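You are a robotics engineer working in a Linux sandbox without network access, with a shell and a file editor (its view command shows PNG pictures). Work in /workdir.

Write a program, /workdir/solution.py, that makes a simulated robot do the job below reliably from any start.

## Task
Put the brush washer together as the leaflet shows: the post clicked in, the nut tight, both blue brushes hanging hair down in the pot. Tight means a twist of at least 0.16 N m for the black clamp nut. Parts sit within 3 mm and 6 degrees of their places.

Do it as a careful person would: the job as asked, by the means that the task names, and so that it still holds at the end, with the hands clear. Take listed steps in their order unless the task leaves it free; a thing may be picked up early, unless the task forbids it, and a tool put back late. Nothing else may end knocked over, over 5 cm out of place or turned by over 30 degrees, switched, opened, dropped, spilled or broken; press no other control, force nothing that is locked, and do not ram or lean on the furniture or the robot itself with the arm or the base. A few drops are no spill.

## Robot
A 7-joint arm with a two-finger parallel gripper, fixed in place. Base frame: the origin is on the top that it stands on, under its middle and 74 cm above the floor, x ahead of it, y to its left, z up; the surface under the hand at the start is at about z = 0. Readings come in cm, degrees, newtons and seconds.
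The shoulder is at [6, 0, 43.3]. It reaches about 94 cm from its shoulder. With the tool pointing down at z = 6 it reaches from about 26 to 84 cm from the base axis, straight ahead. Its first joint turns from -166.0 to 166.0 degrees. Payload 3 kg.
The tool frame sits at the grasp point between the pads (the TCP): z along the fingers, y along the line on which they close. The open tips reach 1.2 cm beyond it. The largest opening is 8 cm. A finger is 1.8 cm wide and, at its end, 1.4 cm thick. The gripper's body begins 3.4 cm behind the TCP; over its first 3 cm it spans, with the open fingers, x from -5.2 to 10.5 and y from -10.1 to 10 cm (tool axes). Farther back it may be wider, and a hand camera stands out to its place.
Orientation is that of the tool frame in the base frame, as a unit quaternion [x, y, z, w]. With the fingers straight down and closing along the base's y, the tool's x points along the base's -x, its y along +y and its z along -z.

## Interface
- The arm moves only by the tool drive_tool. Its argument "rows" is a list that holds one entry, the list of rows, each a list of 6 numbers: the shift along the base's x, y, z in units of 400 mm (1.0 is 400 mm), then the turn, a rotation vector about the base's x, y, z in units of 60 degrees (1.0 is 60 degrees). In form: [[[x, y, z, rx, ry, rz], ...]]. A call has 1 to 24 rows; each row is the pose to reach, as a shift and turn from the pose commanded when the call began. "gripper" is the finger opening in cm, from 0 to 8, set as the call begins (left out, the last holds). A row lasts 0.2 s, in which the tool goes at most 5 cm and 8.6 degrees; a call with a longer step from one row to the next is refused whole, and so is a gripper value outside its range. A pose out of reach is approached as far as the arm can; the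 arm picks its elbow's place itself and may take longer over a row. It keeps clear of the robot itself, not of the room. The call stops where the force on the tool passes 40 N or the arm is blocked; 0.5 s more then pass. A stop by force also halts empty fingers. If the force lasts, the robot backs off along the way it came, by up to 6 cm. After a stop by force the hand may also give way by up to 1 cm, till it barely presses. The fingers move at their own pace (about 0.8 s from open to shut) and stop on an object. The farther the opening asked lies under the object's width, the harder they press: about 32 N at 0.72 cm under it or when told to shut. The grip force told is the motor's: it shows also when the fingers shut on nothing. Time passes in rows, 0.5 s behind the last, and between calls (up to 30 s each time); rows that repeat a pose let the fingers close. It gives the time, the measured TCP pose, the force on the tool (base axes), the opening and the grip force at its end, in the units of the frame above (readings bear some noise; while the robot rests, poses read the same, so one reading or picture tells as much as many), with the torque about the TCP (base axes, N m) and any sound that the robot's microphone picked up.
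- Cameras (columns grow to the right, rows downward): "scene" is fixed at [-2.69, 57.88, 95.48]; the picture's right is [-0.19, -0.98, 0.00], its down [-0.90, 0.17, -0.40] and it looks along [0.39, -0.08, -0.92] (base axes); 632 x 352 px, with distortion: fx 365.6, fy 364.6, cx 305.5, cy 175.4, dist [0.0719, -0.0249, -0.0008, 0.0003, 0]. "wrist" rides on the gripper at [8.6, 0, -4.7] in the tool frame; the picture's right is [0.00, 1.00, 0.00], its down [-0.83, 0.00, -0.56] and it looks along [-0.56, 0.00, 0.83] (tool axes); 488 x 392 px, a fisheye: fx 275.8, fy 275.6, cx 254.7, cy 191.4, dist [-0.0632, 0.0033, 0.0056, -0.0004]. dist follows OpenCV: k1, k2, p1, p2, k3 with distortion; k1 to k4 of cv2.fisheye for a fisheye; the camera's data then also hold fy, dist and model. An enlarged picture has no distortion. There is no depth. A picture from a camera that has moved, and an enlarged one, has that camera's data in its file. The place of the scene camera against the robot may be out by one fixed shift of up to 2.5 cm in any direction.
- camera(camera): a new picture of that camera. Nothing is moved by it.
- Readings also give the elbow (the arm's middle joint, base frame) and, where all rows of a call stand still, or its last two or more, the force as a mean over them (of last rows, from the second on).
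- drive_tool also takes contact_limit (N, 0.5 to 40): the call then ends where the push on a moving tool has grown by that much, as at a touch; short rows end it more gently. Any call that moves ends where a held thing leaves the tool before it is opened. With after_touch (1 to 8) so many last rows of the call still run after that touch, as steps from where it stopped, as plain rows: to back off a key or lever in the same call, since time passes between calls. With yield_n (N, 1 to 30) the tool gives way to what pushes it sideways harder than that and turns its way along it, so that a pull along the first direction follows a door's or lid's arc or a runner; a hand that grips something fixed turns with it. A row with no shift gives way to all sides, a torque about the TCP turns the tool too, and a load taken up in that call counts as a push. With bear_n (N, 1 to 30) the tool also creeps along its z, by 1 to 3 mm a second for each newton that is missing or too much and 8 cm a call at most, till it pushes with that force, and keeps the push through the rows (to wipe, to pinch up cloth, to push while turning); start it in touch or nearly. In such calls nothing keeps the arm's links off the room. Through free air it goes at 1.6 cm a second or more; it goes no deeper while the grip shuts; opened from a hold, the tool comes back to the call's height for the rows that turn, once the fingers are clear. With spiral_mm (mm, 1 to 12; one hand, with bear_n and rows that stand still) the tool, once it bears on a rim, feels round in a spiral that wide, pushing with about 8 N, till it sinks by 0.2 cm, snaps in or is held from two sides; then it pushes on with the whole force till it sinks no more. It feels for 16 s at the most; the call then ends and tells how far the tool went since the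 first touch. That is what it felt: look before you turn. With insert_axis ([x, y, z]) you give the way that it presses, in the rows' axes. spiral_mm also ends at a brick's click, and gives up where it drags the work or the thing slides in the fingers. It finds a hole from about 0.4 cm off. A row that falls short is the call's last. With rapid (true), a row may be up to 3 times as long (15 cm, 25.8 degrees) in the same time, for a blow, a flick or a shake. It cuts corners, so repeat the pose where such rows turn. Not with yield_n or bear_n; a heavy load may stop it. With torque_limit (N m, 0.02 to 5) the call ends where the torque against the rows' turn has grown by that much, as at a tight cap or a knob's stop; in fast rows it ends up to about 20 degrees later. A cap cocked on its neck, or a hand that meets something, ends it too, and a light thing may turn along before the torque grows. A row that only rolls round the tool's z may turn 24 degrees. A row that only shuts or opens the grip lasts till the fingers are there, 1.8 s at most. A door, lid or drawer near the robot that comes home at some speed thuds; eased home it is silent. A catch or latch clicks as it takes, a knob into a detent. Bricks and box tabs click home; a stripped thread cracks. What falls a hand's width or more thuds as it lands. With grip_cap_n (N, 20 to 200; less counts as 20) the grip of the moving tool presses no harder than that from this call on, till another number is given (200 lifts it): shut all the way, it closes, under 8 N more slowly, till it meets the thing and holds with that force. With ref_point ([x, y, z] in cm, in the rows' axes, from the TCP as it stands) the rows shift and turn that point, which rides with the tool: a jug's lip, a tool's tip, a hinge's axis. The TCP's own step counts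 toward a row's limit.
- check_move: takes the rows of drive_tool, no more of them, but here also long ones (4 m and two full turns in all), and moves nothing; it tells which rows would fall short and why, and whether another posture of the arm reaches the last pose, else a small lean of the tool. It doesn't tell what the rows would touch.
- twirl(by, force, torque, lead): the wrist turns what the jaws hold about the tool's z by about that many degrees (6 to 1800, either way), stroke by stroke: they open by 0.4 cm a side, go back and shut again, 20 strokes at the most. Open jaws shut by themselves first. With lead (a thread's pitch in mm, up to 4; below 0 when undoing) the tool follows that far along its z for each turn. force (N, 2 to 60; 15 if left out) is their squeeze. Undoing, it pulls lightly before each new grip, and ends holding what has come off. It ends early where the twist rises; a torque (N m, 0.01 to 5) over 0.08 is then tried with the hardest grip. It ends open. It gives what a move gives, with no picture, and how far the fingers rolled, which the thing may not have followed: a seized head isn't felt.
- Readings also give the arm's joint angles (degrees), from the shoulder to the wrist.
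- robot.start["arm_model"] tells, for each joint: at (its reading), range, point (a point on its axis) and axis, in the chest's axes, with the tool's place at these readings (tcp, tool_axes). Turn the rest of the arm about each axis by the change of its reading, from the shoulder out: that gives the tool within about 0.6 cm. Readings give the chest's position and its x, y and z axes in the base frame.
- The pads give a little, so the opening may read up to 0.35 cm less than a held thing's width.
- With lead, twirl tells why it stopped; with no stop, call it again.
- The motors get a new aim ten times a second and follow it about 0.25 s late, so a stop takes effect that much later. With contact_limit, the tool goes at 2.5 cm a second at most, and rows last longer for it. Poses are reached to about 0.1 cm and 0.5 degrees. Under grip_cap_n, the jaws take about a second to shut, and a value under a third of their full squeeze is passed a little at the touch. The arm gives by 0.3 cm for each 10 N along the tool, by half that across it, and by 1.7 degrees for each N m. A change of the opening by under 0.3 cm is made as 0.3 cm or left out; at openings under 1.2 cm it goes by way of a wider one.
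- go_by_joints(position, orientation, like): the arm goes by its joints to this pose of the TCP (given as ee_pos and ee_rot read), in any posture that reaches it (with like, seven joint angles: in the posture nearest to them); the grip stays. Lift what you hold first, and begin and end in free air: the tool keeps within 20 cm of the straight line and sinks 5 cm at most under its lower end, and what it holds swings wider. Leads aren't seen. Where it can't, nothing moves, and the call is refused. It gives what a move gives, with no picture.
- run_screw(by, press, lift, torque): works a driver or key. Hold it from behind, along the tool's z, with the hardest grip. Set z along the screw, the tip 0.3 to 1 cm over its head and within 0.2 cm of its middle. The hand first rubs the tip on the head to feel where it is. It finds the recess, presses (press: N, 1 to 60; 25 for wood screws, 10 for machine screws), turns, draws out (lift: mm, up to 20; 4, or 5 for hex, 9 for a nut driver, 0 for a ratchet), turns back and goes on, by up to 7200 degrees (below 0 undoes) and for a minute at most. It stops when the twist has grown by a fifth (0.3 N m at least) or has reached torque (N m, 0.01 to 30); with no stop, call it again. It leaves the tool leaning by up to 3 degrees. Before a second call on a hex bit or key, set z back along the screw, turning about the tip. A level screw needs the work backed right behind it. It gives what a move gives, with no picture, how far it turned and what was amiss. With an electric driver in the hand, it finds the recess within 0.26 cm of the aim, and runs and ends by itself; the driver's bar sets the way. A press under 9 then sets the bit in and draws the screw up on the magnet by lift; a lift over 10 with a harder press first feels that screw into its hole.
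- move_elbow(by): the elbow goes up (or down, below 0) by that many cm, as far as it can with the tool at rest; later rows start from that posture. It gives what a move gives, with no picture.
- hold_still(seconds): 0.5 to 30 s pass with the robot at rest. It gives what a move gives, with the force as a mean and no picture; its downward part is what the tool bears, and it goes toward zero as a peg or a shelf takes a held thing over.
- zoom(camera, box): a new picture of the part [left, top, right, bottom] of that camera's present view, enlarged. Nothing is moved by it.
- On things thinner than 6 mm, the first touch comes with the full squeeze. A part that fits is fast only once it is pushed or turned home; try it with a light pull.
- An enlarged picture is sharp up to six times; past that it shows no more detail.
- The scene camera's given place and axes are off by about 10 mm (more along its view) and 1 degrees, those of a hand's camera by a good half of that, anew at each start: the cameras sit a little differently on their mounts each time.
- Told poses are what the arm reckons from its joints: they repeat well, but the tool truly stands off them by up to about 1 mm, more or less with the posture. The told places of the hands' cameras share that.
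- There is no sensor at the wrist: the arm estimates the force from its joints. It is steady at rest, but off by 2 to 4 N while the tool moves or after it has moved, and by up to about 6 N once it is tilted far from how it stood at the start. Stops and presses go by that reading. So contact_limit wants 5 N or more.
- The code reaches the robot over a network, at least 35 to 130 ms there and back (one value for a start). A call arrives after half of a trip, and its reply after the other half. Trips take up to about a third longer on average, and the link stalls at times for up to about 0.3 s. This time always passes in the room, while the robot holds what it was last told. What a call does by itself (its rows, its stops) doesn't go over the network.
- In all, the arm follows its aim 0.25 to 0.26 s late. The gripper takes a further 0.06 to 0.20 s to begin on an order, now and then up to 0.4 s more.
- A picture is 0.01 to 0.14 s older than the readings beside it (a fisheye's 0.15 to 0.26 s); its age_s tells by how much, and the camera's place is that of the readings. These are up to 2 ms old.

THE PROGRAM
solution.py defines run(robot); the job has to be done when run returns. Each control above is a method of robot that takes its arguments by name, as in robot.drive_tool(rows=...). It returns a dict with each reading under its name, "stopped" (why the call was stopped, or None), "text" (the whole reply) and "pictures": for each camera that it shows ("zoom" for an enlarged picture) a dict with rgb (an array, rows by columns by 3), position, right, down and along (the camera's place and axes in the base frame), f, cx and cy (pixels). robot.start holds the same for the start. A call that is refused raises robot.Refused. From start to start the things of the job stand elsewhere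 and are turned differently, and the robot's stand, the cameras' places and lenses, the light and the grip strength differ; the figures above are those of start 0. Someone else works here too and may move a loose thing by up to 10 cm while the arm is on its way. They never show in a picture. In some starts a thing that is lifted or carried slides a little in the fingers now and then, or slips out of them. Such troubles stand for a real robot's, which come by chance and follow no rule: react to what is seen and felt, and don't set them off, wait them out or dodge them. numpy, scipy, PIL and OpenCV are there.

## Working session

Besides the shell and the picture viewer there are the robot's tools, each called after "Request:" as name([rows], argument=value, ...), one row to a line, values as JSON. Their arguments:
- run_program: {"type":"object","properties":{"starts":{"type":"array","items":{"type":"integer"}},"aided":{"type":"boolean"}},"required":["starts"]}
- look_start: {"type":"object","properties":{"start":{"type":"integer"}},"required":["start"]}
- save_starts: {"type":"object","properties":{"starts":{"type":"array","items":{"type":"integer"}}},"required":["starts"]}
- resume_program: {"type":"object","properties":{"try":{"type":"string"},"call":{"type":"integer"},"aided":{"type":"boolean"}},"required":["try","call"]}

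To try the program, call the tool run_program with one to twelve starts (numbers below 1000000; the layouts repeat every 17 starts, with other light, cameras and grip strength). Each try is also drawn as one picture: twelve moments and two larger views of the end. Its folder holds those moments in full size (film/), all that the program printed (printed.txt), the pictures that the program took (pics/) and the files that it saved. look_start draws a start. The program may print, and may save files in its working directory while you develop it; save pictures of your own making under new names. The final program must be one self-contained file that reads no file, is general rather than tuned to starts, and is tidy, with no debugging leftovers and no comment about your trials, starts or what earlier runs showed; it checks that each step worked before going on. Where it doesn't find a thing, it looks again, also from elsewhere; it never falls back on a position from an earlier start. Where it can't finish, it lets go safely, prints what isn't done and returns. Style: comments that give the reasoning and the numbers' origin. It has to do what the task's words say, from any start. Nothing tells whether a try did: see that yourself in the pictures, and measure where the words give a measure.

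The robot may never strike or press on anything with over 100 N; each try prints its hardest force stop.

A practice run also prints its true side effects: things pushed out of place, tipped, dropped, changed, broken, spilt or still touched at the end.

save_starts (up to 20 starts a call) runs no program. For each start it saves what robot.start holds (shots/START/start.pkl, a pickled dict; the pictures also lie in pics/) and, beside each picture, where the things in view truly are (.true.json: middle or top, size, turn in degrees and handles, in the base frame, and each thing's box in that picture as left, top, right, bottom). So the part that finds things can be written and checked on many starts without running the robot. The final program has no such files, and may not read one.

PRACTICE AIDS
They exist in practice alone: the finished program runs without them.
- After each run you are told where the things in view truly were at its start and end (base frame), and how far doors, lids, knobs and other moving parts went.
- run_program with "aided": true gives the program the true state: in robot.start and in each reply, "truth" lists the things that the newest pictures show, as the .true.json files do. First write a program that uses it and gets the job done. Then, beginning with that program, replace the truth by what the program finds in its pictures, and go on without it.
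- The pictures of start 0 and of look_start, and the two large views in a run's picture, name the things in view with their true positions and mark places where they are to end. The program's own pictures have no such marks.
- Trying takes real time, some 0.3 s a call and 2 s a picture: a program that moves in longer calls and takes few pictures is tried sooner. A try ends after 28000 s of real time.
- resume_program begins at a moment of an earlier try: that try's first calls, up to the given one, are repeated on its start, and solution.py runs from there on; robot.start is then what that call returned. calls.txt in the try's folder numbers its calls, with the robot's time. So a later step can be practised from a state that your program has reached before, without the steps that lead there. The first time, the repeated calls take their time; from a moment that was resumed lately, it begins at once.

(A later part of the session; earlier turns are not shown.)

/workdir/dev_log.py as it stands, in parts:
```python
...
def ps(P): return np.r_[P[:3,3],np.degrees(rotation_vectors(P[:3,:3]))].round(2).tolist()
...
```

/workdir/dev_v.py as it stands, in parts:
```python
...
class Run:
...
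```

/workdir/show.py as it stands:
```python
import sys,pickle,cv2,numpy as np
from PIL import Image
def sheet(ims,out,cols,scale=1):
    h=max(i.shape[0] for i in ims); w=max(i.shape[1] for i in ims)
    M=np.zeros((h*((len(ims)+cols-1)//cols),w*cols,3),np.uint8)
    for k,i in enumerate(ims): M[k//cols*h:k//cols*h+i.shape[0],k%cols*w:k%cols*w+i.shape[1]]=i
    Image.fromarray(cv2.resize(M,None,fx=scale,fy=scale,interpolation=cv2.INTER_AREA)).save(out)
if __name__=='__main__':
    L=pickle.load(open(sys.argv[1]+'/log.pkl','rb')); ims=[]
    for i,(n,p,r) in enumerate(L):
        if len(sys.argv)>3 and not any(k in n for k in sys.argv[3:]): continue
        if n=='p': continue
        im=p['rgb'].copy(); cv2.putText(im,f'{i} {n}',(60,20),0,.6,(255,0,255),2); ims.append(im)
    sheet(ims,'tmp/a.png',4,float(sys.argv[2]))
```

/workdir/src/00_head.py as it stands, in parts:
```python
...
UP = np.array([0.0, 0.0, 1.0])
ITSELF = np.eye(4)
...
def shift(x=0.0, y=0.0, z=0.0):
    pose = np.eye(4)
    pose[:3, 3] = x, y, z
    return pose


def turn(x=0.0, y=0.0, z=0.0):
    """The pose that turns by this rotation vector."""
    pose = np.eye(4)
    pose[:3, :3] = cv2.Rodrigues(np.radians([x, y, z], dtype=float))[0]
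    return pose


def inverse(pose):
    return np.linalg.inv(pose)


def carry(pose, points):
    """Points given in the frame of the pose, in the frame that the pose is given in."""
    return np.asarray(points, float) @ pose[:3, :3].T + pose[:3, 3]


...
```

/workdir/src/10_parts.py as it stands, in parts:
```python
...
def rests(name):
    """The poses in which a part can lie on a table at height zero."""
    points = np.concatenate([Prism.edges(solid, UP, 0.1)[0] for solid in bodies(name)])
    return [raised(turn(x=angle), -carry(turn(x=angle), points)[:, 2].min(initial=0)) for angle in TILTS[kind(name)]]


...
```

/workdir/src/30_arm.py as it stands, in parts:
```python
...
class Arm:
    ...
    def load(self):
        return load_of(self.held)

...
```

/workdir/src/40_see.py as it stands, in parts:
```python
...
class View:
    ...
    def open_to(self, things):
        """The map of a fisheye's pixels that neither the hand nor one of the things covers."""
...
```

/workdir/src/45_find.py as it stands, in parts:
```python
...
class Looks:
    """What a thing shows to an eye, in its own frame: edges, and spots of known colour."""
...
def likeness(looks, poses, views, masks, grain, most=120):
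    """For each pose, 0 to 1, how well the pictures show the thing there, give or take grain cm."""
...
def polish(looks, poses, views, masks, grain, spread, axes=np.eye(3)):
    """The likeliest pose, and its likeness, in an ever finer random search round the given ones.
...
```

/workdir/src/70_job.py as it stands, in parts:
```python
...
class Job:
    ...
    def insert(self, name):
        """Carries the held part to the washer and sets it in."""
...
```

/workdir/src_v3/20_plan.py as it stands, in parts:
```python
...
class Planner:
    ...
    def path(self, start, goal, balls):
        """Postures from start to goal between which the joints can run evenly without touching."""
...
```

```bash
cd /workdir && ls runs | tail -12 && cat ev.py score.py says.py sub.py && python score.py '022*'
```

```text
020_start110
020_start111
021_start101
021_start104
021_start110
021_start111
022_start0
022_start1
022_start2
022_start3
022_start4
022_start5
# ev.py RUN [keys]: says with the true error of the held part (tool frame) and of the foot
import sys; sys.path.insert(0,'.')
from dev_v import *
NAME={'pot':'rinsing pot','sieve':'sieve','post':'post','hanger':'hanger','nut':'nut','brush':'wash brush','foot':'washer foot','block':'block'}
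MID={'pot':(0,0,3),'sieve':(0,0,3.5),'post':(0,0,5.3),'hanger':(4.05,0,.5),'nut':(0,0,.65),'brush':(0,0,0),'foot':(0,0,.9),'block':(0,0,1)}
def things(t): return (t['things'] if isinstance(t,dict) else t) or []
def true_of(t,name,est):
    c=[x for x in things(t) if NAME[kind(name)] in x['name']]
    return min(c,key=lambda x:np.linalg.norm(np.array(x['centre'])-est)) if c else None
def tool(o):
    P=shift(*o['ee_pos']); P[:3,:3]=Rotation.from_quat(o['ee_rot']).as_matrix(); return P
def f(a): return '('+' '.join('%.2f'%x for x in a)+')'
def walk(d):
    T=dict(d['truth']); S={n:(w,h) for n,w,h in d['state']}; P=None; n=0; v=-1
    for e in d['log']:
        if e[0]=='view': v=e[1]
        if e[0]=='call':
            n=e[1]
            if 'ee_pos' in e[4]: P=tool(e[4])
        yield e,n,v,P,T.get(n),S.get(n+1,S.get(n,({},{})))
if __name__=='__main__':
  for r in sorted(glob.glob('/workdir/runs/'+sys.argv[1])):
    d=pickle.load(open(r+'/log.pkl','rb')); print('#',r.split('/')[-1],'table %.2f'%d['table']); keys=sys.argv[2:]; lo,hi=0,1e9
    if keys and keys[0][0].isdigit(): lo,hi=map(int,keys.pop(0).split('-'))
    for e,n,v,P,t,(w,h) in walk(d):
        if e[0]=='say' and lo<=n<=hi and (not keys or any(e[1].startswith(k) for k in keys)):
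            o=''
            for name,hold in h.items():
                est=carry(P@hold,MID[kind(name)]); x=true_of(t,name,est)
                if x: o+=' H'+f(P[:3,:3].T@(est-x['centre']))+' t%d'%x['tilt']
            if 'foot' in w and e[1][:4] in('foot','lowe'):
                x=true_of(t,'foot',0)
                if x: o+=' F'+f(np.r_[(w['foot'][:3,3]-x['centre'])[:2],(heading(w['foot'])-x['yaw']+90)%180-90])
            print(n,f'v{v}',re.sub(r'(?<=\d),','',e[1][:150]) if (re:=__import__('re')) else '',o)
# score.py 'RUNglob': true end state from the logs of aided runs
import sys; sys.path.insert(0,'.')
from ev import *
for r in sorted(glob.glob('runs/'+sys.argv[1])):
    try: d=pickle.load(open(r+'/log.pkl','rb'))
    except Exception as e: print(r,'no log'); continue
    last={}
    for n,t in d['truth']:
        b=[x for x in things(t) if 'wash brush' in x['name']]
        for x in things(t):
            if 'wash brush' not in x['name']: last[x['name']]=x
        if len(b)==2: last['b']=b
    g=lambda k:[x for n,x in last.items() if NAME[k] in n][0]
    S=[e[1] for e in d['log'] if e[0]=='say']; clock=[e[4]['clock'] for e in d['log'] if e[0]=='call' and 'clock' in e[4]][-1]
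    o=''; bad=False
    if last:
      ft=g('foot'); yaw=ft['yaw']+180*(np.cos(np.radians(ft['yaw']-heading(d['world']['foot'])))<0); F=shift(*ft['centre'][:2],0)@turn(z=yaw)
      for k in('pot','sieve','post','hanger','nut'):
        x=g(k); e=np.linalg.norm(carry(inverse(F@SEAT[k]),x['centre'])-MID[k]); o+=f" {k[:3]} {e:.2f}"+('/%d'%x['tilt'] if x['tilt'] else ''); bad|=e>.3 or x['tilt']>5
      o+=' y%d'%((g('hanger')['yaw']-yaw+90)%180-90)
      for x in last.get('b',[]):
        e=min(np.linalg.norm(carry(inverse(F@SEAT['hanger']),x['centre'])-(a,b,1)) for a,b in HOLES); o+=f' b {e:.2f}'+('/%d'%x['tilt'] if x['tilt'] else ''); bad|=e>.55 or x['tilt']>5
    print(r[5:].replace('start',''),'BAD' if bad else 'ok ',o,'%ds'%clock,S[-1],'|',' ; '.join(s[8:60] for s in S if s.startswith('setback')),'|',' '.join(s.split()[1] for s in S if s.startswith('slip')))
import sys,pickle,glob
for r in sys.argv[1].split(','):
  for d in sorted(glob.glob(f'/workdir/runs/{r}')):
    try: L=pickle.load(open(d+'/log.pkl','rb'))['log']
    except Exception as e: print(d,'no log'); continue
    print('#',d.split('/')[-1]); v=-1
    for e in L:
        if e[0]=='view': v=e[1]
        if e[0]=='say' and (len(sys.argv)<3 or any(e[1].startswith(k) for k in sys.argv[2:])): print(f'v{v}',e[1][:900])
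def sub(f,a,b):
    s=open('/workdir/src/'+f).read(); assert s.count(a)==1,(f,a,s.count(a)); open('/workdir/src/'+f,'w').write(s.replace(a,b))
022_0 BAD  pot 0.05 sie 0.15 pos 20.70/90 han 32.65 nut 34.23 y45 b 28.54/90 b 30.29/90 1505s cpu 761 | the pot slipped out of the fingers ; the pot slipped out of the fingers ; the sieve slipped out of the fingers ; the post slipped out of the fingers ; the post was not found ; no clear way for the arm ; no clear way for the arm ; no clear way for the arm ; the post was not found ; no clear way for the arm ; no clear way for the arm ; no clear way for the arm ; no clear way for the arm | 
022_1 BAD  pot 0.11 sie 0.17 pos 0.06 han 30.34 nut 24.85 y-51 b 28.47/90 b 31.52/90 593s cpu 219 | the pot slipped out of the fingers ; the post slipped out of the fingers ; the post slipped out of the fingers | 
022_2 BAD  pot 0.05 sie 6.15 pos 9.59 han 33.64 nut 16.32 y-18 b 18.60/90 b 22.48/90 1430s cpu 761 | the pot slipped out of the fingers ; the sieve slipped out of the fingers ; the sieve was not found ; the sieve was not found ; the sieve was not found ; the sieve was not found ; the sieve was not found ; the sieve was not found ; the sieve was not found ; the sieve was not found ; the sieve was not found | 
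022_3 BAD  pot 0.10 sie 0.15 pos 0.05 han 33.12 nut 27.61 y-47 b 23.19/90 b 27.25/90 843s cpu 389 | the pot slipped out of the fingers ; the pot slipped out of the fingers ; the sieve slipped out of the fingers ; the sieve slipped out of the fingers ; the post slipped out of the fingers ; the post slipped out of the fingers | 
022_4 BAD  pot 0.04 sie 0.26 pos 0.04 han 37.79 nut 35.15 y70 b 33.13/90 b 37.46/90 863s cpu 333 | the sieve slipped out of the fingers ; the sieve slipped out of the fingers ; the sieve does not sit as it should ; the sieve does not sit as it should ; the post slipped out of the fingers ; the post slipped out of the fingers | post
022_5 BAD  pot 0.13 sie 0.13 pos 0.11 han 23.08 nut 18.72 y-4 b 22.86/90 b 22.72/90 1063s cpu 478 | the pot slipped out of the fingers ; the sieve slipped out of the fingers ; the sieve slipped out of the fingers ; the post slipped out of the fingers ; the post slipped out of the fingers ; the post can't be gripped where it is ; the post was not found | 
```

```bash
cd /workdir && python ev.py 022_start0 | tail -70 | cut -c1-170; ls runs/022_start0 runs/022_start0/film; cat vv.py vm.py
```

```text
577 v206 try post 0.11 [-0.08 -0.01 0.04 -0.0 0.08 -0.61] 
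577 v206 try post 0.2 [5.39 -11.27 -1.21 13.14 120.72 120.7] 
577 v206 try post 0.2 [5.39 -11.27 -1.21 13.14 120.72 120.7] 
577 v206 try post 0.37 [9.58 -1.85 -0.8 16.54 27.17 -17.03] 
577 v206 examine post 0.37 [9.58 -1.85 -0.8 16.54 27.17 -17.03] 
590 v212 try post 0.09 [0.06 0.02 0.07 -0.02 -0.65 -0.0] 
590 v212 try post 0.21 [-0.37 0.69 0.62 -0.57 -1.15 0.87] 
590 v212 try post 0.21 [-0.37 0.69 0.62 -0.57 -1.15 0.87] 
590 v212 try post 0.21 [-0.37 0.69 0.62 -0.57 -1.15 0.87] 
590 v212 try post 0.21 [-0.37 0.69 0.62 -0.57 -1.15 0.87] 
590 v212 examine post 0.21 [-0.37 0.69 0.62 -0.57 -1.15 0.87] 
590 v212 setback no clear way for the arm 
590 v212 == post 7 
601 v215 foot 0.77 [-0.02 0.06 -0.0 -0.0 -0.0 0.04]  F(-0.04 0.10 -0.12)
615 v221 try post 0.11 [-0.03 -0.0 0.02 0.0 -0.01 0.94] 
615 v221 try post 0.11 [-0.03 -0.0 0.02 0.0 -0.01 0.94] 
615 v221 try post 0.33 [-6.96 9.43 -3.76 87.21 -18.22 -3.25] 
615 v221 try post 0.33 [-6.96 9.43 -3.76 87.21 -18.22 -3.25] 
615 v221 try post 0.33 [-6.96 9.43 -3.76 87.21 -18.22 -3.25] 
615 v221 examine post 0.33 [-6.96 9.43 -3.76 87.21 -18.22 -3.25] 
620 v223 try post 0.0 [0.0 0.0 -0.0 0.0 -0.0 -0.0] 
620 v223 try post 0.11 [1.13 -1.52 2.29 11.36 3.23 3.87] 
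620 v223 try post 0.11 [1.13 -1.52 2.29 11.36 3.23 3.87] 
620 v223 try post 0.11 [1.13 -1.52 2.29 11.36 3.23 3.87] 
620 v223 try post 0.11 [1.13 -1.52 2.29 11.36 3.23 3.87] 
620 v223 examine post 0.11 [1.13 -1.52 2.29 11.36 3.23 3.87] 
635 v229 try post 0.08 [0.08 0.01 -0.02 -0.0 -0.5 -0.0] 
635 v229 try post 0.08 [0.08 0.01 -0.02 -0.0 -0.5 -0.0] 
635 v229 try post 0.08 [0.08 0.01 -0.02 -0.0 -0.5 -0.0] 
635 v229 try post 0.08 [0.08 0.01 -0.02 -0.0 -0.5 -0.0] 
635 v229 try post 0.18 [0.13 0.0 -6.43 0.0 179.66 0.01] 
635 v229 examine post 0.18 [0.13 0.0 -6.43 0.0 179.66 0.01] 
635 v229 setback no clear way for the arm 
635 v229 == post 8 
647 v232 foot 0.75 [0.02 -0.04 -0.01 -0.0 -0.0 -0.0]  F(-0.01 0.07 -0.12)
661 v238 try post 0.09 [0.0 0.01 0.01 0.0 -0.01 0.45] 
661 v238 try post 0.09 [0.0 0.01 0.01 0.0 -0.01 0.45] 
661 v238 try post 0.19 [-5.28 11.25 -1.21 89.61 -9.96 -9.96] 
661 v238 try post 0.19 [-5.28 11.25 -1.21 89.61 -9.96 -9.96] 
661 v238 try post 0.19 [-5.28 11.25 -1.21 89.61 -9.96 -9.96] 
661 v238 examine post 0.19 [-5.28 11.25 -1.21 89.61 -9.96 -9.96] 
666 v240 try post 0.06 [0.05 -0.0 0.03 -0.0 -0.05 0.0] 
666 v240 try post 0.06 [0.05 -0.0 0.03 -0.0 -0.05 0.0] 
666 v240 try post 0.15 [-0.11 0.0 -12.38 0.0 -0.66 0.0] 
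666 v240 try post 0.15 [-0.11 0.0 -12.38 0.0 -0.66 0.0] 
666 v240 try post 0.15 [-0.11 0.0 -12.38 0.0 -0.66 0.0] 
666 v240 examine post 0.15 [-0.11 0.0 -12.38 0.0 -0.66 0.0] 
680 v246 try post 0.09 [0.12 -0.01 0.02 0.01 0.07 -0.0] 
680 v246 try post 0.09 [0.12 -0.01 0.02 0.01 0.07 -0.0] 
680 v246 try post 0.27 [0.37 -2.02 -7.82 66.38 166.48 -1.16] 
680 v246 try post 0.27 [0.37 -2.02 -7.82 66.38 166.48 -1.16] 
680 v246 try post 0.27 [0.37 -2.02 -7.82 66.38 166.48 -1.16] 
680 v246 examine post 0.27 [0.37 -2.02 -7.82 66.38 166.48 -1.16] 
680 v246 setback no clear way for the arm 
680 v246 == post 9 
692 v249 foot 0.75 [0.0 0.03 -0.01 -0.0 -0.0 -0.07]  F(-0.02 0.10 -0.19)
706 v255 try post 0.09 [0.05 0.0 0.02 0.01 -0.05 0.66] 
706 v255 try post 0.09 [0.05 0.0 0.02 0.01 -0.05 0.66] 
706 v255 try post 0.09 [0.05 0.0 0.02 0.01 -0.05 0.66] 
706 v255 try post 0.45 [-0.59 -9.22 0.9 77.36 -94.96 -67.84] 
706 v255 try post 0.45 [-0.59 -9.22 0.9 77.36 -94.96 -67.84] 
706 v255 examine post 0.45 [-0.59 -9.22 0.9 77.36 -94.96 -67.84] 
720 v261 try post 0.09 [0.05 0.01 0.12 -0.01 -0.15 0.0] 
720 v261 try post 0.09 [0.05 0.01 0.12 -0.01 -0.15 0.0] 
720 v261 try post 0.09 [0.05 0.01 0.12 -0.01 -0.15 0.0] 
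720 v261 try post 0.17 [-0.46 1.79 6.37 0.0 -0.74 0.0] 
720 v261 try post 0.17 [-0.46 1.79 6.37 0.0 -0.74 0.0] 
720 v261 examine post 0.17 [-0.46 1.79 6.37 0.0 -0.74 0.0] 
720 v261 setback no clear way for the arm 
722 v261 cpu 761 
runs/022_start0:
calls.txt
film
film.png
log.pkl
pics
printed.txt
solution.py

runs/022_start0/film:
00_0s.png
01_41s.png
02_97s.png
03_164s.png
04_258s.png
05_323s.png
06_462s.png
07_578s.png
08_822s.png
09_1142s.png
10_1299s.png
11_1506s.png
# vv.py RUN view-ids... : draws the last measured outlines on those views
import sys; sys.path.insert(0,'.')
from dev_v import *
R=Run(sys.argv[1]); ims=[]; k=float(sys.argv[2]); cols=int(sys.argv[3])
for a in sys.argv[4:]:
    i=int(a.rstrip('r')); v=R.V[i]; im=cv2.resize(v.picture['rgb'],None,fx=k*488/v.size[0],fy=k*488/v.size[0],interpolation=cv2.INTER_CUBIC)
    if not a.endswith('r'):
      for e in R.log:
        if e[0]=='measure' and i in e[1]:
            im=draw(v,{n:e[8][0]@at for n,at in e[2].items()},e[5],k*488/v.size[0],im=im,col=(255,0,255) if 'foot' not in e[2] else (255,255,0))
    cv2.putText(im,str(i),(5,20),0,.6,(255,0,255),2); ims.append(im[:int(k*488)])
sheet(ims,'tmp/a.png',cols)
# vm.py RUN scale cols ids : draws each measure made on those views in its own colour
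import sys; sys.path.insert(0,'.')
from dev_v import *
R=Run(sys.argv[1]); ims=[]; k=float(sys.argv[2]); cols=int(sys.argv[3])
for a in sys.argv[4:]:
    i=int(a); v=R.V[i]; s=k*488/v.size[0]; im=cv2.resize(v.picture['rgb'],None,fx=s,fy=s,interpolation=cv2.INTER_CUBIC); j=0
    for e in R.log:
        if e[0]=='measure' and i in e[1] and 'foot' not in e[2]:
            c=[(255,0,255),(0,255,0),(255,255,0)][j%3]; j+=1
            im=draw(v,{n:e[8][0]@at for n,at in e[2].items()},e[5],s,im=im,col=c); cv2.putText(im,'%.2f'%e[8][1],(5,20+20*j),0,.6,c,2)
    cv2.putText(im,str(i),(5,20),0,.6,(255,0,255),2); ims.append(im[:int(k*488)])
sheet(ims,'tmp/a.png',cols)
```

```bash
cd /workdir && python ev.py 022_start0 130-420 '==' setback examine DROP plan | cut -c1-170; python - <<'E'
import pickle,numpy as np
d=pickle.load(open('runs/022_start0/log.pkl','rb'))
for k,v in d['world'].items(): print(k,v[:3,3].round(1), v[:3,2].round(2))
n,t=d['truth'][-1]
for x in (t['things'] if isinstance(t,dict) else t): print(x['name'],x['centre'],x['yaw'],x['tilt'])
E
```

```text
# 022_start0 table -0.07
145 v44 examine pot 0.62 [-0.05 -0.0 0.02 -0.09 0.16 0.09] 
145 v44 plan pot [2.6] [[-3.45 -1.99 4.2 0.03 -0.02 -0.02]] 
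194 v63 examine pot 0.68 [0.02 0.04 0.01 0.09 0.07 -0.03] 
194 v63 == sieve 0 
194 v63 plan sieve [1.4] [[0.0 0.0 6.1 0.04 0.01 0.0]] 
214 v71 DROP sieve  H(0.01 0.02 0.08) t0
217 v71 setback the sieve slipped out of the fingers 
217 v71 == sieve 1 
249 v82 examine sieve 0.63 [0.21 0.25 -0.11 0.15 0.2 5.68] 
249 v82 plan sieve [1.2] [[0.0 0.0 6.1 0.02 -0.02 0.04]] 
299 v102 examine sieve 0.66 [0.04 0.05 0.04 0.06 -0.05 -0.01] 
299 v102 == post 0 
299 v102 plan post [4.8] [[-0.0 -0.0 9.25 0.0 0.0 -0.01]] 
319 v110 DROP post  H(0.00 0.03 0.07) t0
322 v110 setback the post slipped out of the fingers 
322 v110 == post 1 
353 v121 examine post 0.42 [8.98 -0.95 1.38 118.55 -12.66 -5.78] 
358 v123 examine post 0.07 [0.11 -0.0 -0.0 0.0 -0.32 0.0] 
362 v125 examine post 0.24 [-0.26 0.02 2.46 26.73 5.02 20.69] 
377 v131 examine post 0.16 [-8.54 -8.85 -2.4 64.6 -76.13 -76.12] 
393 v137 examine post 0.21 [-8.35 2.02 1.2 69.47 -68.97 -68.98] 
393 v137 setback the post was not found 
393 v137 == post 2 
robot [0. 0. 0.] [0. 0. 1.]
foot [25.  48.2 -0.1] [0. 0. 1.]
leaflet [46.  71.1 -0.1] [ 0.03 -1.    0.  ]
wall [73.2 72.  -0.1] [-0.  0.  1.]
rest [41.7 22.6 -0.1] [0. 0. 1.]
pot [27.4 48.9  0.9] [ 0. -0.  1.]
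sieve [27.4 48.9  1.4] [-0. -0.  1.]
hanger [31.5 81.  -0.1] [0. 0. 1.]
block [25.  62.1 -0.1] [0. 0. 1.]
post [-13.7  22.3   1.3] [0. 0. 1.]
brush 1 [39.2 23.1  1.5] [ 0.12 -0.99  0.  ]
brush 2 [44.  23.6  1.5] [ 0.12 -0.99  0.  ]
nut [39.4 71.6 -0.1] [0. 0. 1.]
brush washer foot [25.0, 48.1, 0.9] 15.0 0
steel rinsing pot [27.4, 48.8, 4.0] -68.0 0
rinsing sieve [27.4, 48.9, 4.9] 13.0 0
red brush hanger [29.5, 77.6, 0.5] -120.0 0
blue wash brush [39.2, 23.1, 1.6] 7.0 90
blue wash brush [44.0, 23.7, 1.6] 7.0 90
square washer post [6.8, 61.6, 0.8] 126.0 90
black clamp nut [39.4, 71.6, 0.7] -122.0 0
```

View /workdir/runs/022_start0/film/07_578s.png

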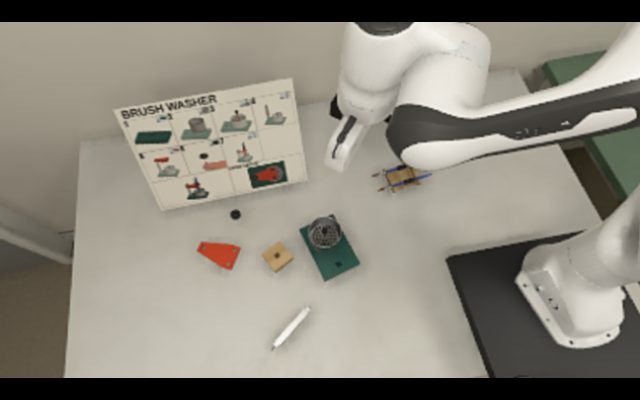

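```bash
cd /workdir && cat dev_v.py && python vv.py 022_start0 1 3 111r 112r 113r 114r 115r 116r 118 120 121
```

```text
import pickle,glob,sys
for f in sorted(glob.glob('/workdir/src/*.py')): exec(compile(open(f).read(),f,'exec'))
from show import sheet
np.set_printoptions(precision=3,suppress=True,linewidth=200)
RM=Rotation.from_matrix(np.c_[[0,1,0],[-.8273,0,-.5617],[-.5617,0,.8273]]).as_matrix()
M0=shift(8.58,0,-4.75); M0[:3,:3]=RM
def views_of(L,mount):
    out=[]; last=None
    for n,p,r in L:
        if p['rgb'].shape[1]!=488: out.append(None); continue
        if 'dist' in p or last is None or np.abs(last[:3,3]-r['ee_pos']).max()>0.02:
            last=shift(*r['ee_pos']); last[:3,:3]=Rotation.from_matrix(np.c_[p['right'],p['down'],p['along']]).as_matrix()@RM.T
        out.append(View(p,last,mount,r['width']))
    return out
def draw(v,poses,things={},k=1.5,hand=False,im=None,col=(255,0,255)):
    if im is None: im=cv2.resize(v.picture['rgb'],None,fx=k,fy=k,interpolation=cv2.INTER_CUBIC)
    P=[carry(pose,v.outline(n,pose,{**things,**poses})[0]) for n,pose in poses.items()]
    if hand: P+=[carry(v.tool,s.edges(UP,.15)[0]) for s in v.hand]
    if P:
      for u in v.pixels(np.concatenate(P)):
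        if np.abs(u).max()<5000: cv2.circle(im,tuple(int(round(a)) for a in ((u+.5)*k-.5)*8),7,col,-1,cv2.LINE_AA,3)
    return im
def load(r): return pickle.load(open(glob.glob(f'/workdir/runs/{r}*')[0]+'/log.pkl','rb'))
def ps(P): return np.r_[P[:3,3],np.degrees(rotation_vectors(P[:3,:3]))].round(3)
class Lazy:
    def __init__(s,R): s.R=R; s.c={}
    def __len__(s): return len(s.R.views)
    def __getitem__(s,i):
        if i not in s.c:
            p,t,w,h=s.R.views[i]
            if p['rgb'].ndim<3: p={**p,'rgb':cv2.imdecode(p['rgb'],1)}
            s.c[i]=View(p,t,s.R.mount,w)
        return s.c[i]
class Run:
    def __init__(s,r):
        d=load(r); s.__dict__.update(d); s.V=Lazy(s)
        s.w=World(); s.w.update(s.world); s.w.table=s.table
```

View /workdir/tmp/a.png

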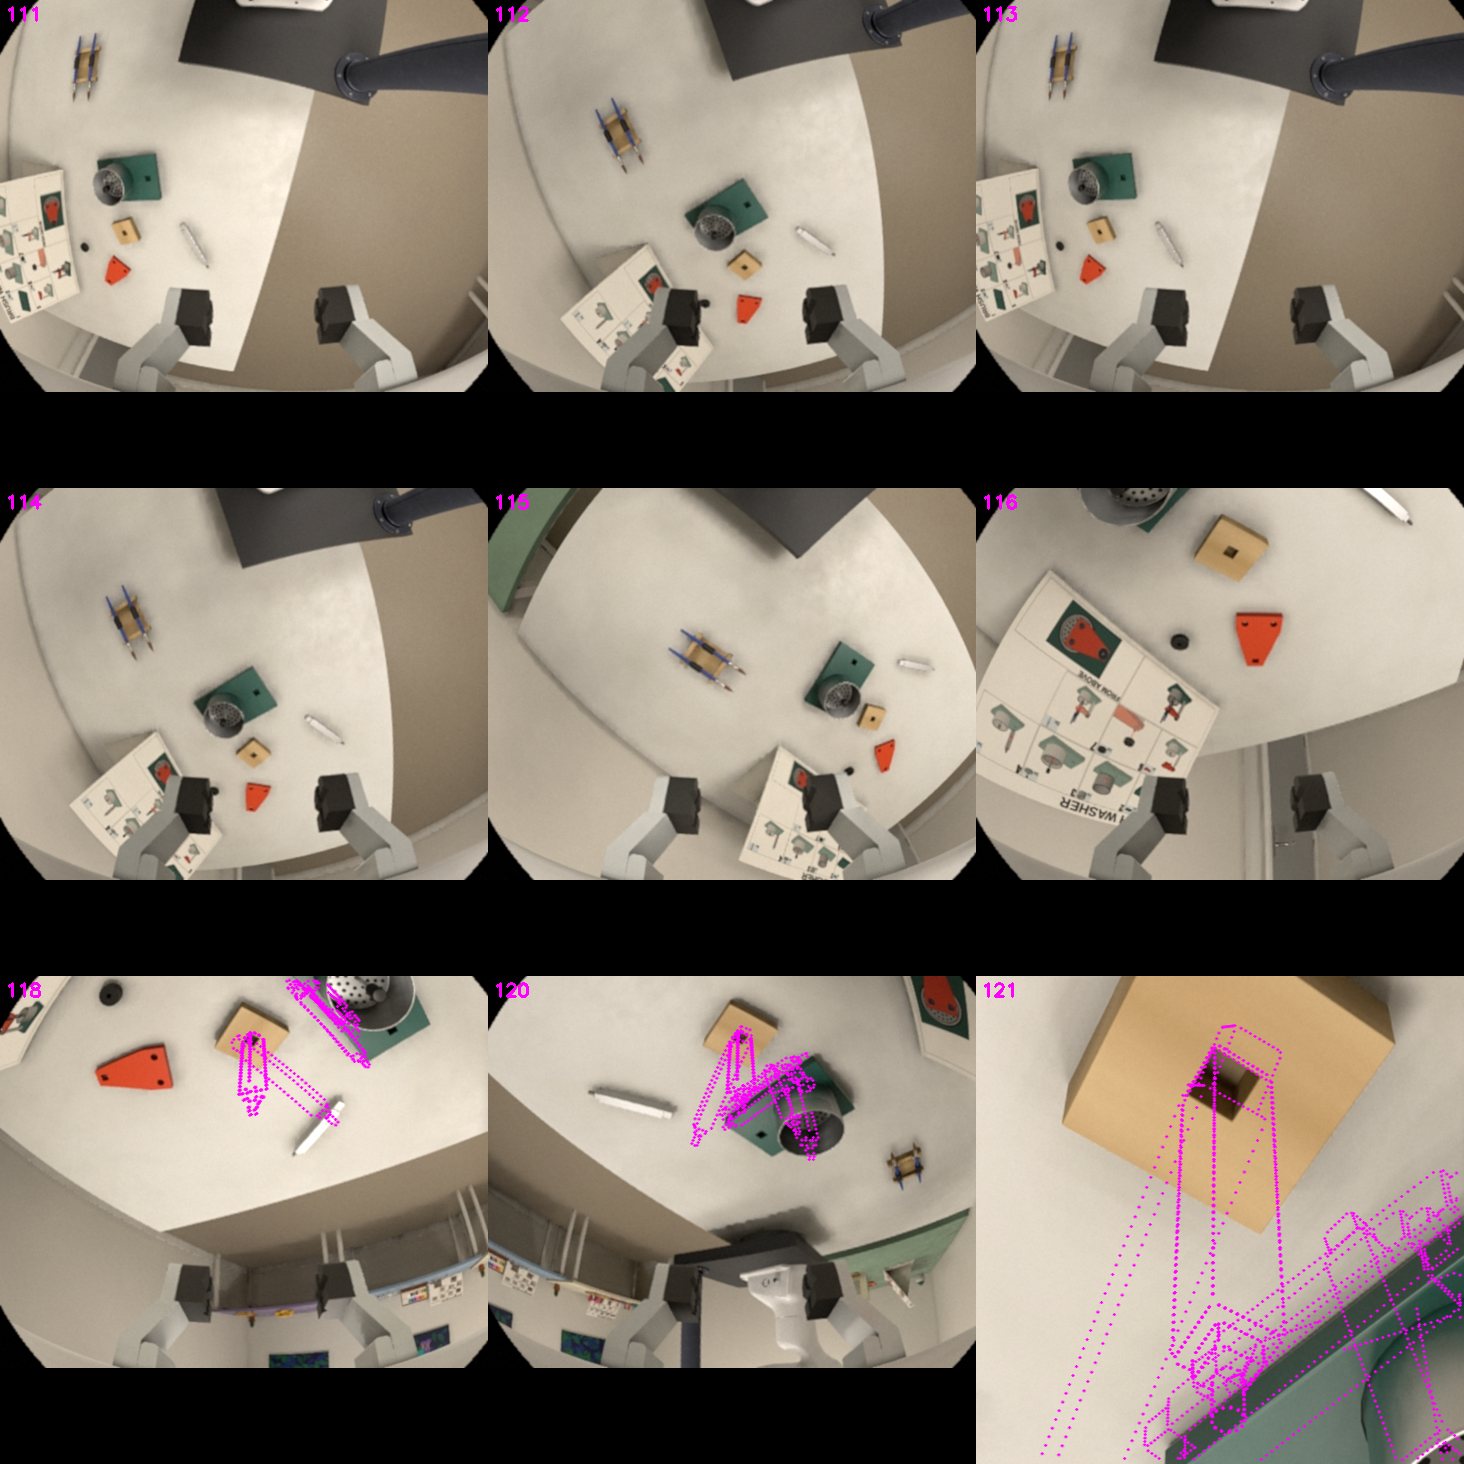

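```bash
cd /workdir && cat > tmp/t40.py <<'E'
import sys; sys.path.insert(0,'.')
from ev import *
import time
R=Run('022_start0')
for e in R.log:
    if e[0]=='search' and 'post' in e[2] and e[1][0]==111:
        print(e[1],list(e[4]),np.round(e[5]),e[6],ps(e[3]).round(1),'->',None if e[9][0] is None else ps(e[9][0]).round(1),round(e[9][1],2)); last=e
views=[R.V[i] for i in last[1]]
screens=last[4]
masks=[v.open_to(screens) for v in views]
rest=rests('post')[0]
looks=Looks({'post':ITSELF},carry(inverse(rest),60*UP))
for yaw in (126,306,36,216):
    P=shift(6.8,61.6,R.table)@turn(z=yaw)@rest@shift(z=-5.3)
    p,s=polish(looks,[P],views,masks,.5,np.array([.3,.3,0,0,0,3])); print(yaw,ps(p).round(1),s,likeness(looks,p[None],views,masks,.5,16),likeness(looks,p[None],views,masks,.5))
E
python tmp/t40.py
```

```text
[111, 112, 113, 114, 115] ['robot', 'leaflet', 'pot', 'sieve', 'hanger', 'brush 1', 'brush 2', 'nut'] [13. 55.] 25 [ 0.   0.   0.8 90.   0.   0. ] -> [-10.6  79.1   0.7   0.2 127.2 127.2] 0.52
[111, 112, 113, 114, 115] ['robot', 'leaflet', 'pot', 'sieve', 'hanger', 'brush 1', 'brush 2', 'nut'] [25. 48.] 60 [ 0.   0.   0.8 90.   0.   0. ] -> [-10.5  96.6   0.7  90.   -0.3  -0.3] 0.58
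[111, 112, 113, 114, 115] ['robot', 'leaflet', 'pot', 'sieve', 'hanger', 'brush 1', 'brush 2', 'nut'] [13. 55.] 25 [ 0.   0.   2.6 90.   0.   0. ] -> [-10.4  78.7   2.5   0.3 127.1 127.1] 0.52
[111, 112, 113, 114, 115] ['robot', 'leaflet', 'pot', 'sieve', 'hanger', 'brush 1', 'brush 2', 'nut'] [25. 48.] 60 [ 0.   0.   2.6 90.   0.   0. ] -> [-10.5  94.8   2.5  90.    0.5   0.5] 0.57
[111, 112, 113, 114, 115] ['robot', 'leaflet', 'pot', 'sieve', 'hanger', 'brush 1', 'brush 2', 'nut'] [13. 55.] 25 [0.  0.  1.4 0.  0.  0. ] -> [-8.5 81.5  1.3  0.   0.  89.8] 0.26
[111, 112, 113, 114, 115] ['robot', 'leaflet', 'pot', 'sieve', 'hanger', 'brush 1', 'brush 2', 'nut'] [25. 48.] 60 [0.  0.  1.4 0.  0.  0. ] -> [ 39.5 109.    1.3   0.    0.  -24.5] 0.42
[111, 112, 113, 114, 115] ['robot', 'leaflet', 'pot', 'sieve', 'hanger', 'brush 1', 'brush 2', 'nut'] [13. 55.] 25 [0.  0.  3.2 0.  0.  0. ] -> [ -1.7  80.4   3.1   0.    0.  -82. ] 0.35
[111, 112, 113, 114, 115] ['robot', 'leaflet', 'pot', 'sieve', 'hanger', 'brush 1', 'brush 2', 'nut'] [25. 48.] 60 [0.  0.  3.2 0.  0.  0. ] -> [ 39.7 109.1   3.1   0.    0.   63.8] 0.4
126 [ 2.5 58.5  0.7 48.3 94.8 94.8] 0.0 [0.] [0.]
306 [ 11.1  64.7   0.7  82.7 -42.1 -42.1] 0.0 [0.] [0.]
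36 [ 3.3 66.4  0.7 86.8 27.8 27.8] 0.3114339798358732 [0.383] [0.311]
216 [   9.9   57.4    0.7   35.1 -106.3 -106.3] 0.31397618481444556 [0.234] [0.311]
```

```bash
cd /workdir && python ev.py 022_start2 100-330 '==' setback examine DROP plan try | cut -c1-150 | head -50; python vv.py 022_start2 1 3 $(python - <<'E'
import pickle
d=pickle.load(open('/workdir/runs/022_start2/log.pkl','rb')); v=0
for e in d['log']:
    if e[0]=='view': v=e[1]
    if e[0]=='say' and 'sieve slipped' in e[1]: break
print(' '.join(f'{i}r' for i in (v+2,v+4,v+6,v+7,v+8,v+10)))
E
)
```

```text
# 022_start2 table -0.07
139 v48 try pot 0.71 [0.01 0.02 -0.02 -0.06 -0.08 0.89] 
139 v48 examine pot 0.71 [0.01 0.02 -0.02 -0.06 -0.08 0.89] 
139 v48 == sieve 0 
139 v48 plan sieve [3.8] [[0.0 0.0 6.1 -111.63 111.63 27.83]] 
166 v59 DROP sieve  H(0.17 0.01 0.05) t0
169 v59 setback the sieve slipped out of the fingers 
169 v59 == sieve 1 
197 v69 try sieve 0.37 [-0.01 0.0 -0.02 0.01 -0.02 0.0] 
197 v69 try sieve 0.37 [-0.01 0.0 -0.02 0.01 -0.02 0.0] 
197 v69 try sieve 0.37 [-0.01 0.0 -0.02 0.01 -0.02 0.0] 
197 v69 try sieve 0.37 [-0.01 0.0 -0.02 0.01 -0.02 0.0] 
197 v69 try sieve 0.37 [-0.01 0.0 -0.02 0.01 -0.02 0.0] 
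197 v69 examine sieve 0.37 [-0.01 0.0 -0.02 0.01 -0.02 0.0] 
209 v75 try sieve 0.25 [-0.38 -0.01 0.01 0.03 -0.03 -0.0] 
209 v75 try sieve 0.36 [-0.25 -0.21 3.09 3.95 -10.79 18.26] 
209 v75 try sieve 0.36 [-0.25 -0.21 3.09 3.95 -10.79 18.26] 
209 v75 try sieve 0.36 [-0.25 -0.21 3.09 3.95 -10.79 18.26] 
209 v75 try sieve 0.36 [-0.25 -0.21 3.09 3.95 -10.79 18.26] 
209 v75 examine sieve 0.36 [-0.25 -0.21 3.09 3.95 -10.79 18.26] 
221 v81 try sieve 0.33 [-0.01 -0.01 0.0 -0.04 -0.01 0.01] 
221 v81 try sieve 0.33 [-0.01 -0.01 0.0 -0.04 -0.01 0.01] 
221 v81 try sieve 0.33 [-0.01 -0.01 0.0 -0.04 -0.01 0.01] 
221 v81 try sieve 0.33 [-0.01 -0.01 0.0 -0.04 -0.01 0.01] 
221 v81 try sieve 0.33 [-0.01 -0.01 0.0 -0.04 -0.01 0.01] 
221 v81 examine sieve 0.33 [-0.01 -0.01 0.0 -0.04 -0.01 0.01] 
233 v87 try sieve 0.31 [0.03 0.01 -0.0 0.01 -0.53 0.27] 
233 v87 try sieve 0.31 [0.03 0.01 -0.0 0.01 -0.53 0.27] 
233 v87 try sieve 0.31 [0.03 0.01 -0.0 0.01 -0.53 0.27] 
233 v87 try sieve 0.31 [0.03 0.01 -0.0 0.01 -0.53 0.27] 
233 v87 try sieve 0.31 [0.03 0.01 -0.0 0.01 -0.53 0.27] 
233 v87 examine sieve 0.31 [0.03 0.01 -0.0 0.01 -0.53 0.27] 
233 v87 setback the sieve was not found 
233 v87 == sieve 2 
265 v98 try sieve 0.19 [-0.04 0.02 -0.02 -0.01 0.01 0.0] 
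265 v98 try sieve 0.29 [-2.86 -0.98 1.03 -6.87 12.75 -23.77] 
265 v98 try sieve 0.4 [-3.73 -3.4 5.61 108.48 -50.06 -30.68] 
265 v98 try sieve 0.4 [-3.73 -3.4 5.61 108.48 -50.06 -30.68] 
265 v98 try sieve 0.4 [-3.73 -3.4 5.61 108.48 -50.06 -30.68] 
265 v98 examine sieve 0.4 [-3.73 -3.4 5.61 108.48 -50.06 -30.68] 
278 v104 try sieve 0.29 [-0.04 -0.0 -0.02 -0.03 -0.11 0.05] 
278 v104 try sieve 0.29 [-0.04 -0.0 -0.02 -0.03 -0.11 0.05] 
278 v104 try sieve 0.29 [-0.04 -0.0 -0.02 -0.03 -0.11 0.05] 
278 v104 try sieve 0.29 [-0.04 -0.0 -0.02 -0.03 -0.11 0.05] 
278 v104 try sieve 0.29 [-0.04 -0.0 -0.02 -0.03 -0.11 0.05] 
278 v104 examine sieve 0.29 [-0.04 -0.0 -0.02 -0.03 -0.11 0.05] 
278 v104 setback the sieve was not found 
278 v104 == sieve 3 
320 v118 try sieve 0.37 [-0.01 -0.0 -0.01 0.05 -0.04 -0.0] 
320 v118 try sieve 0.37 [-0.01 -0.0 -0.01 0.05 -0.04 -0.0] 
```

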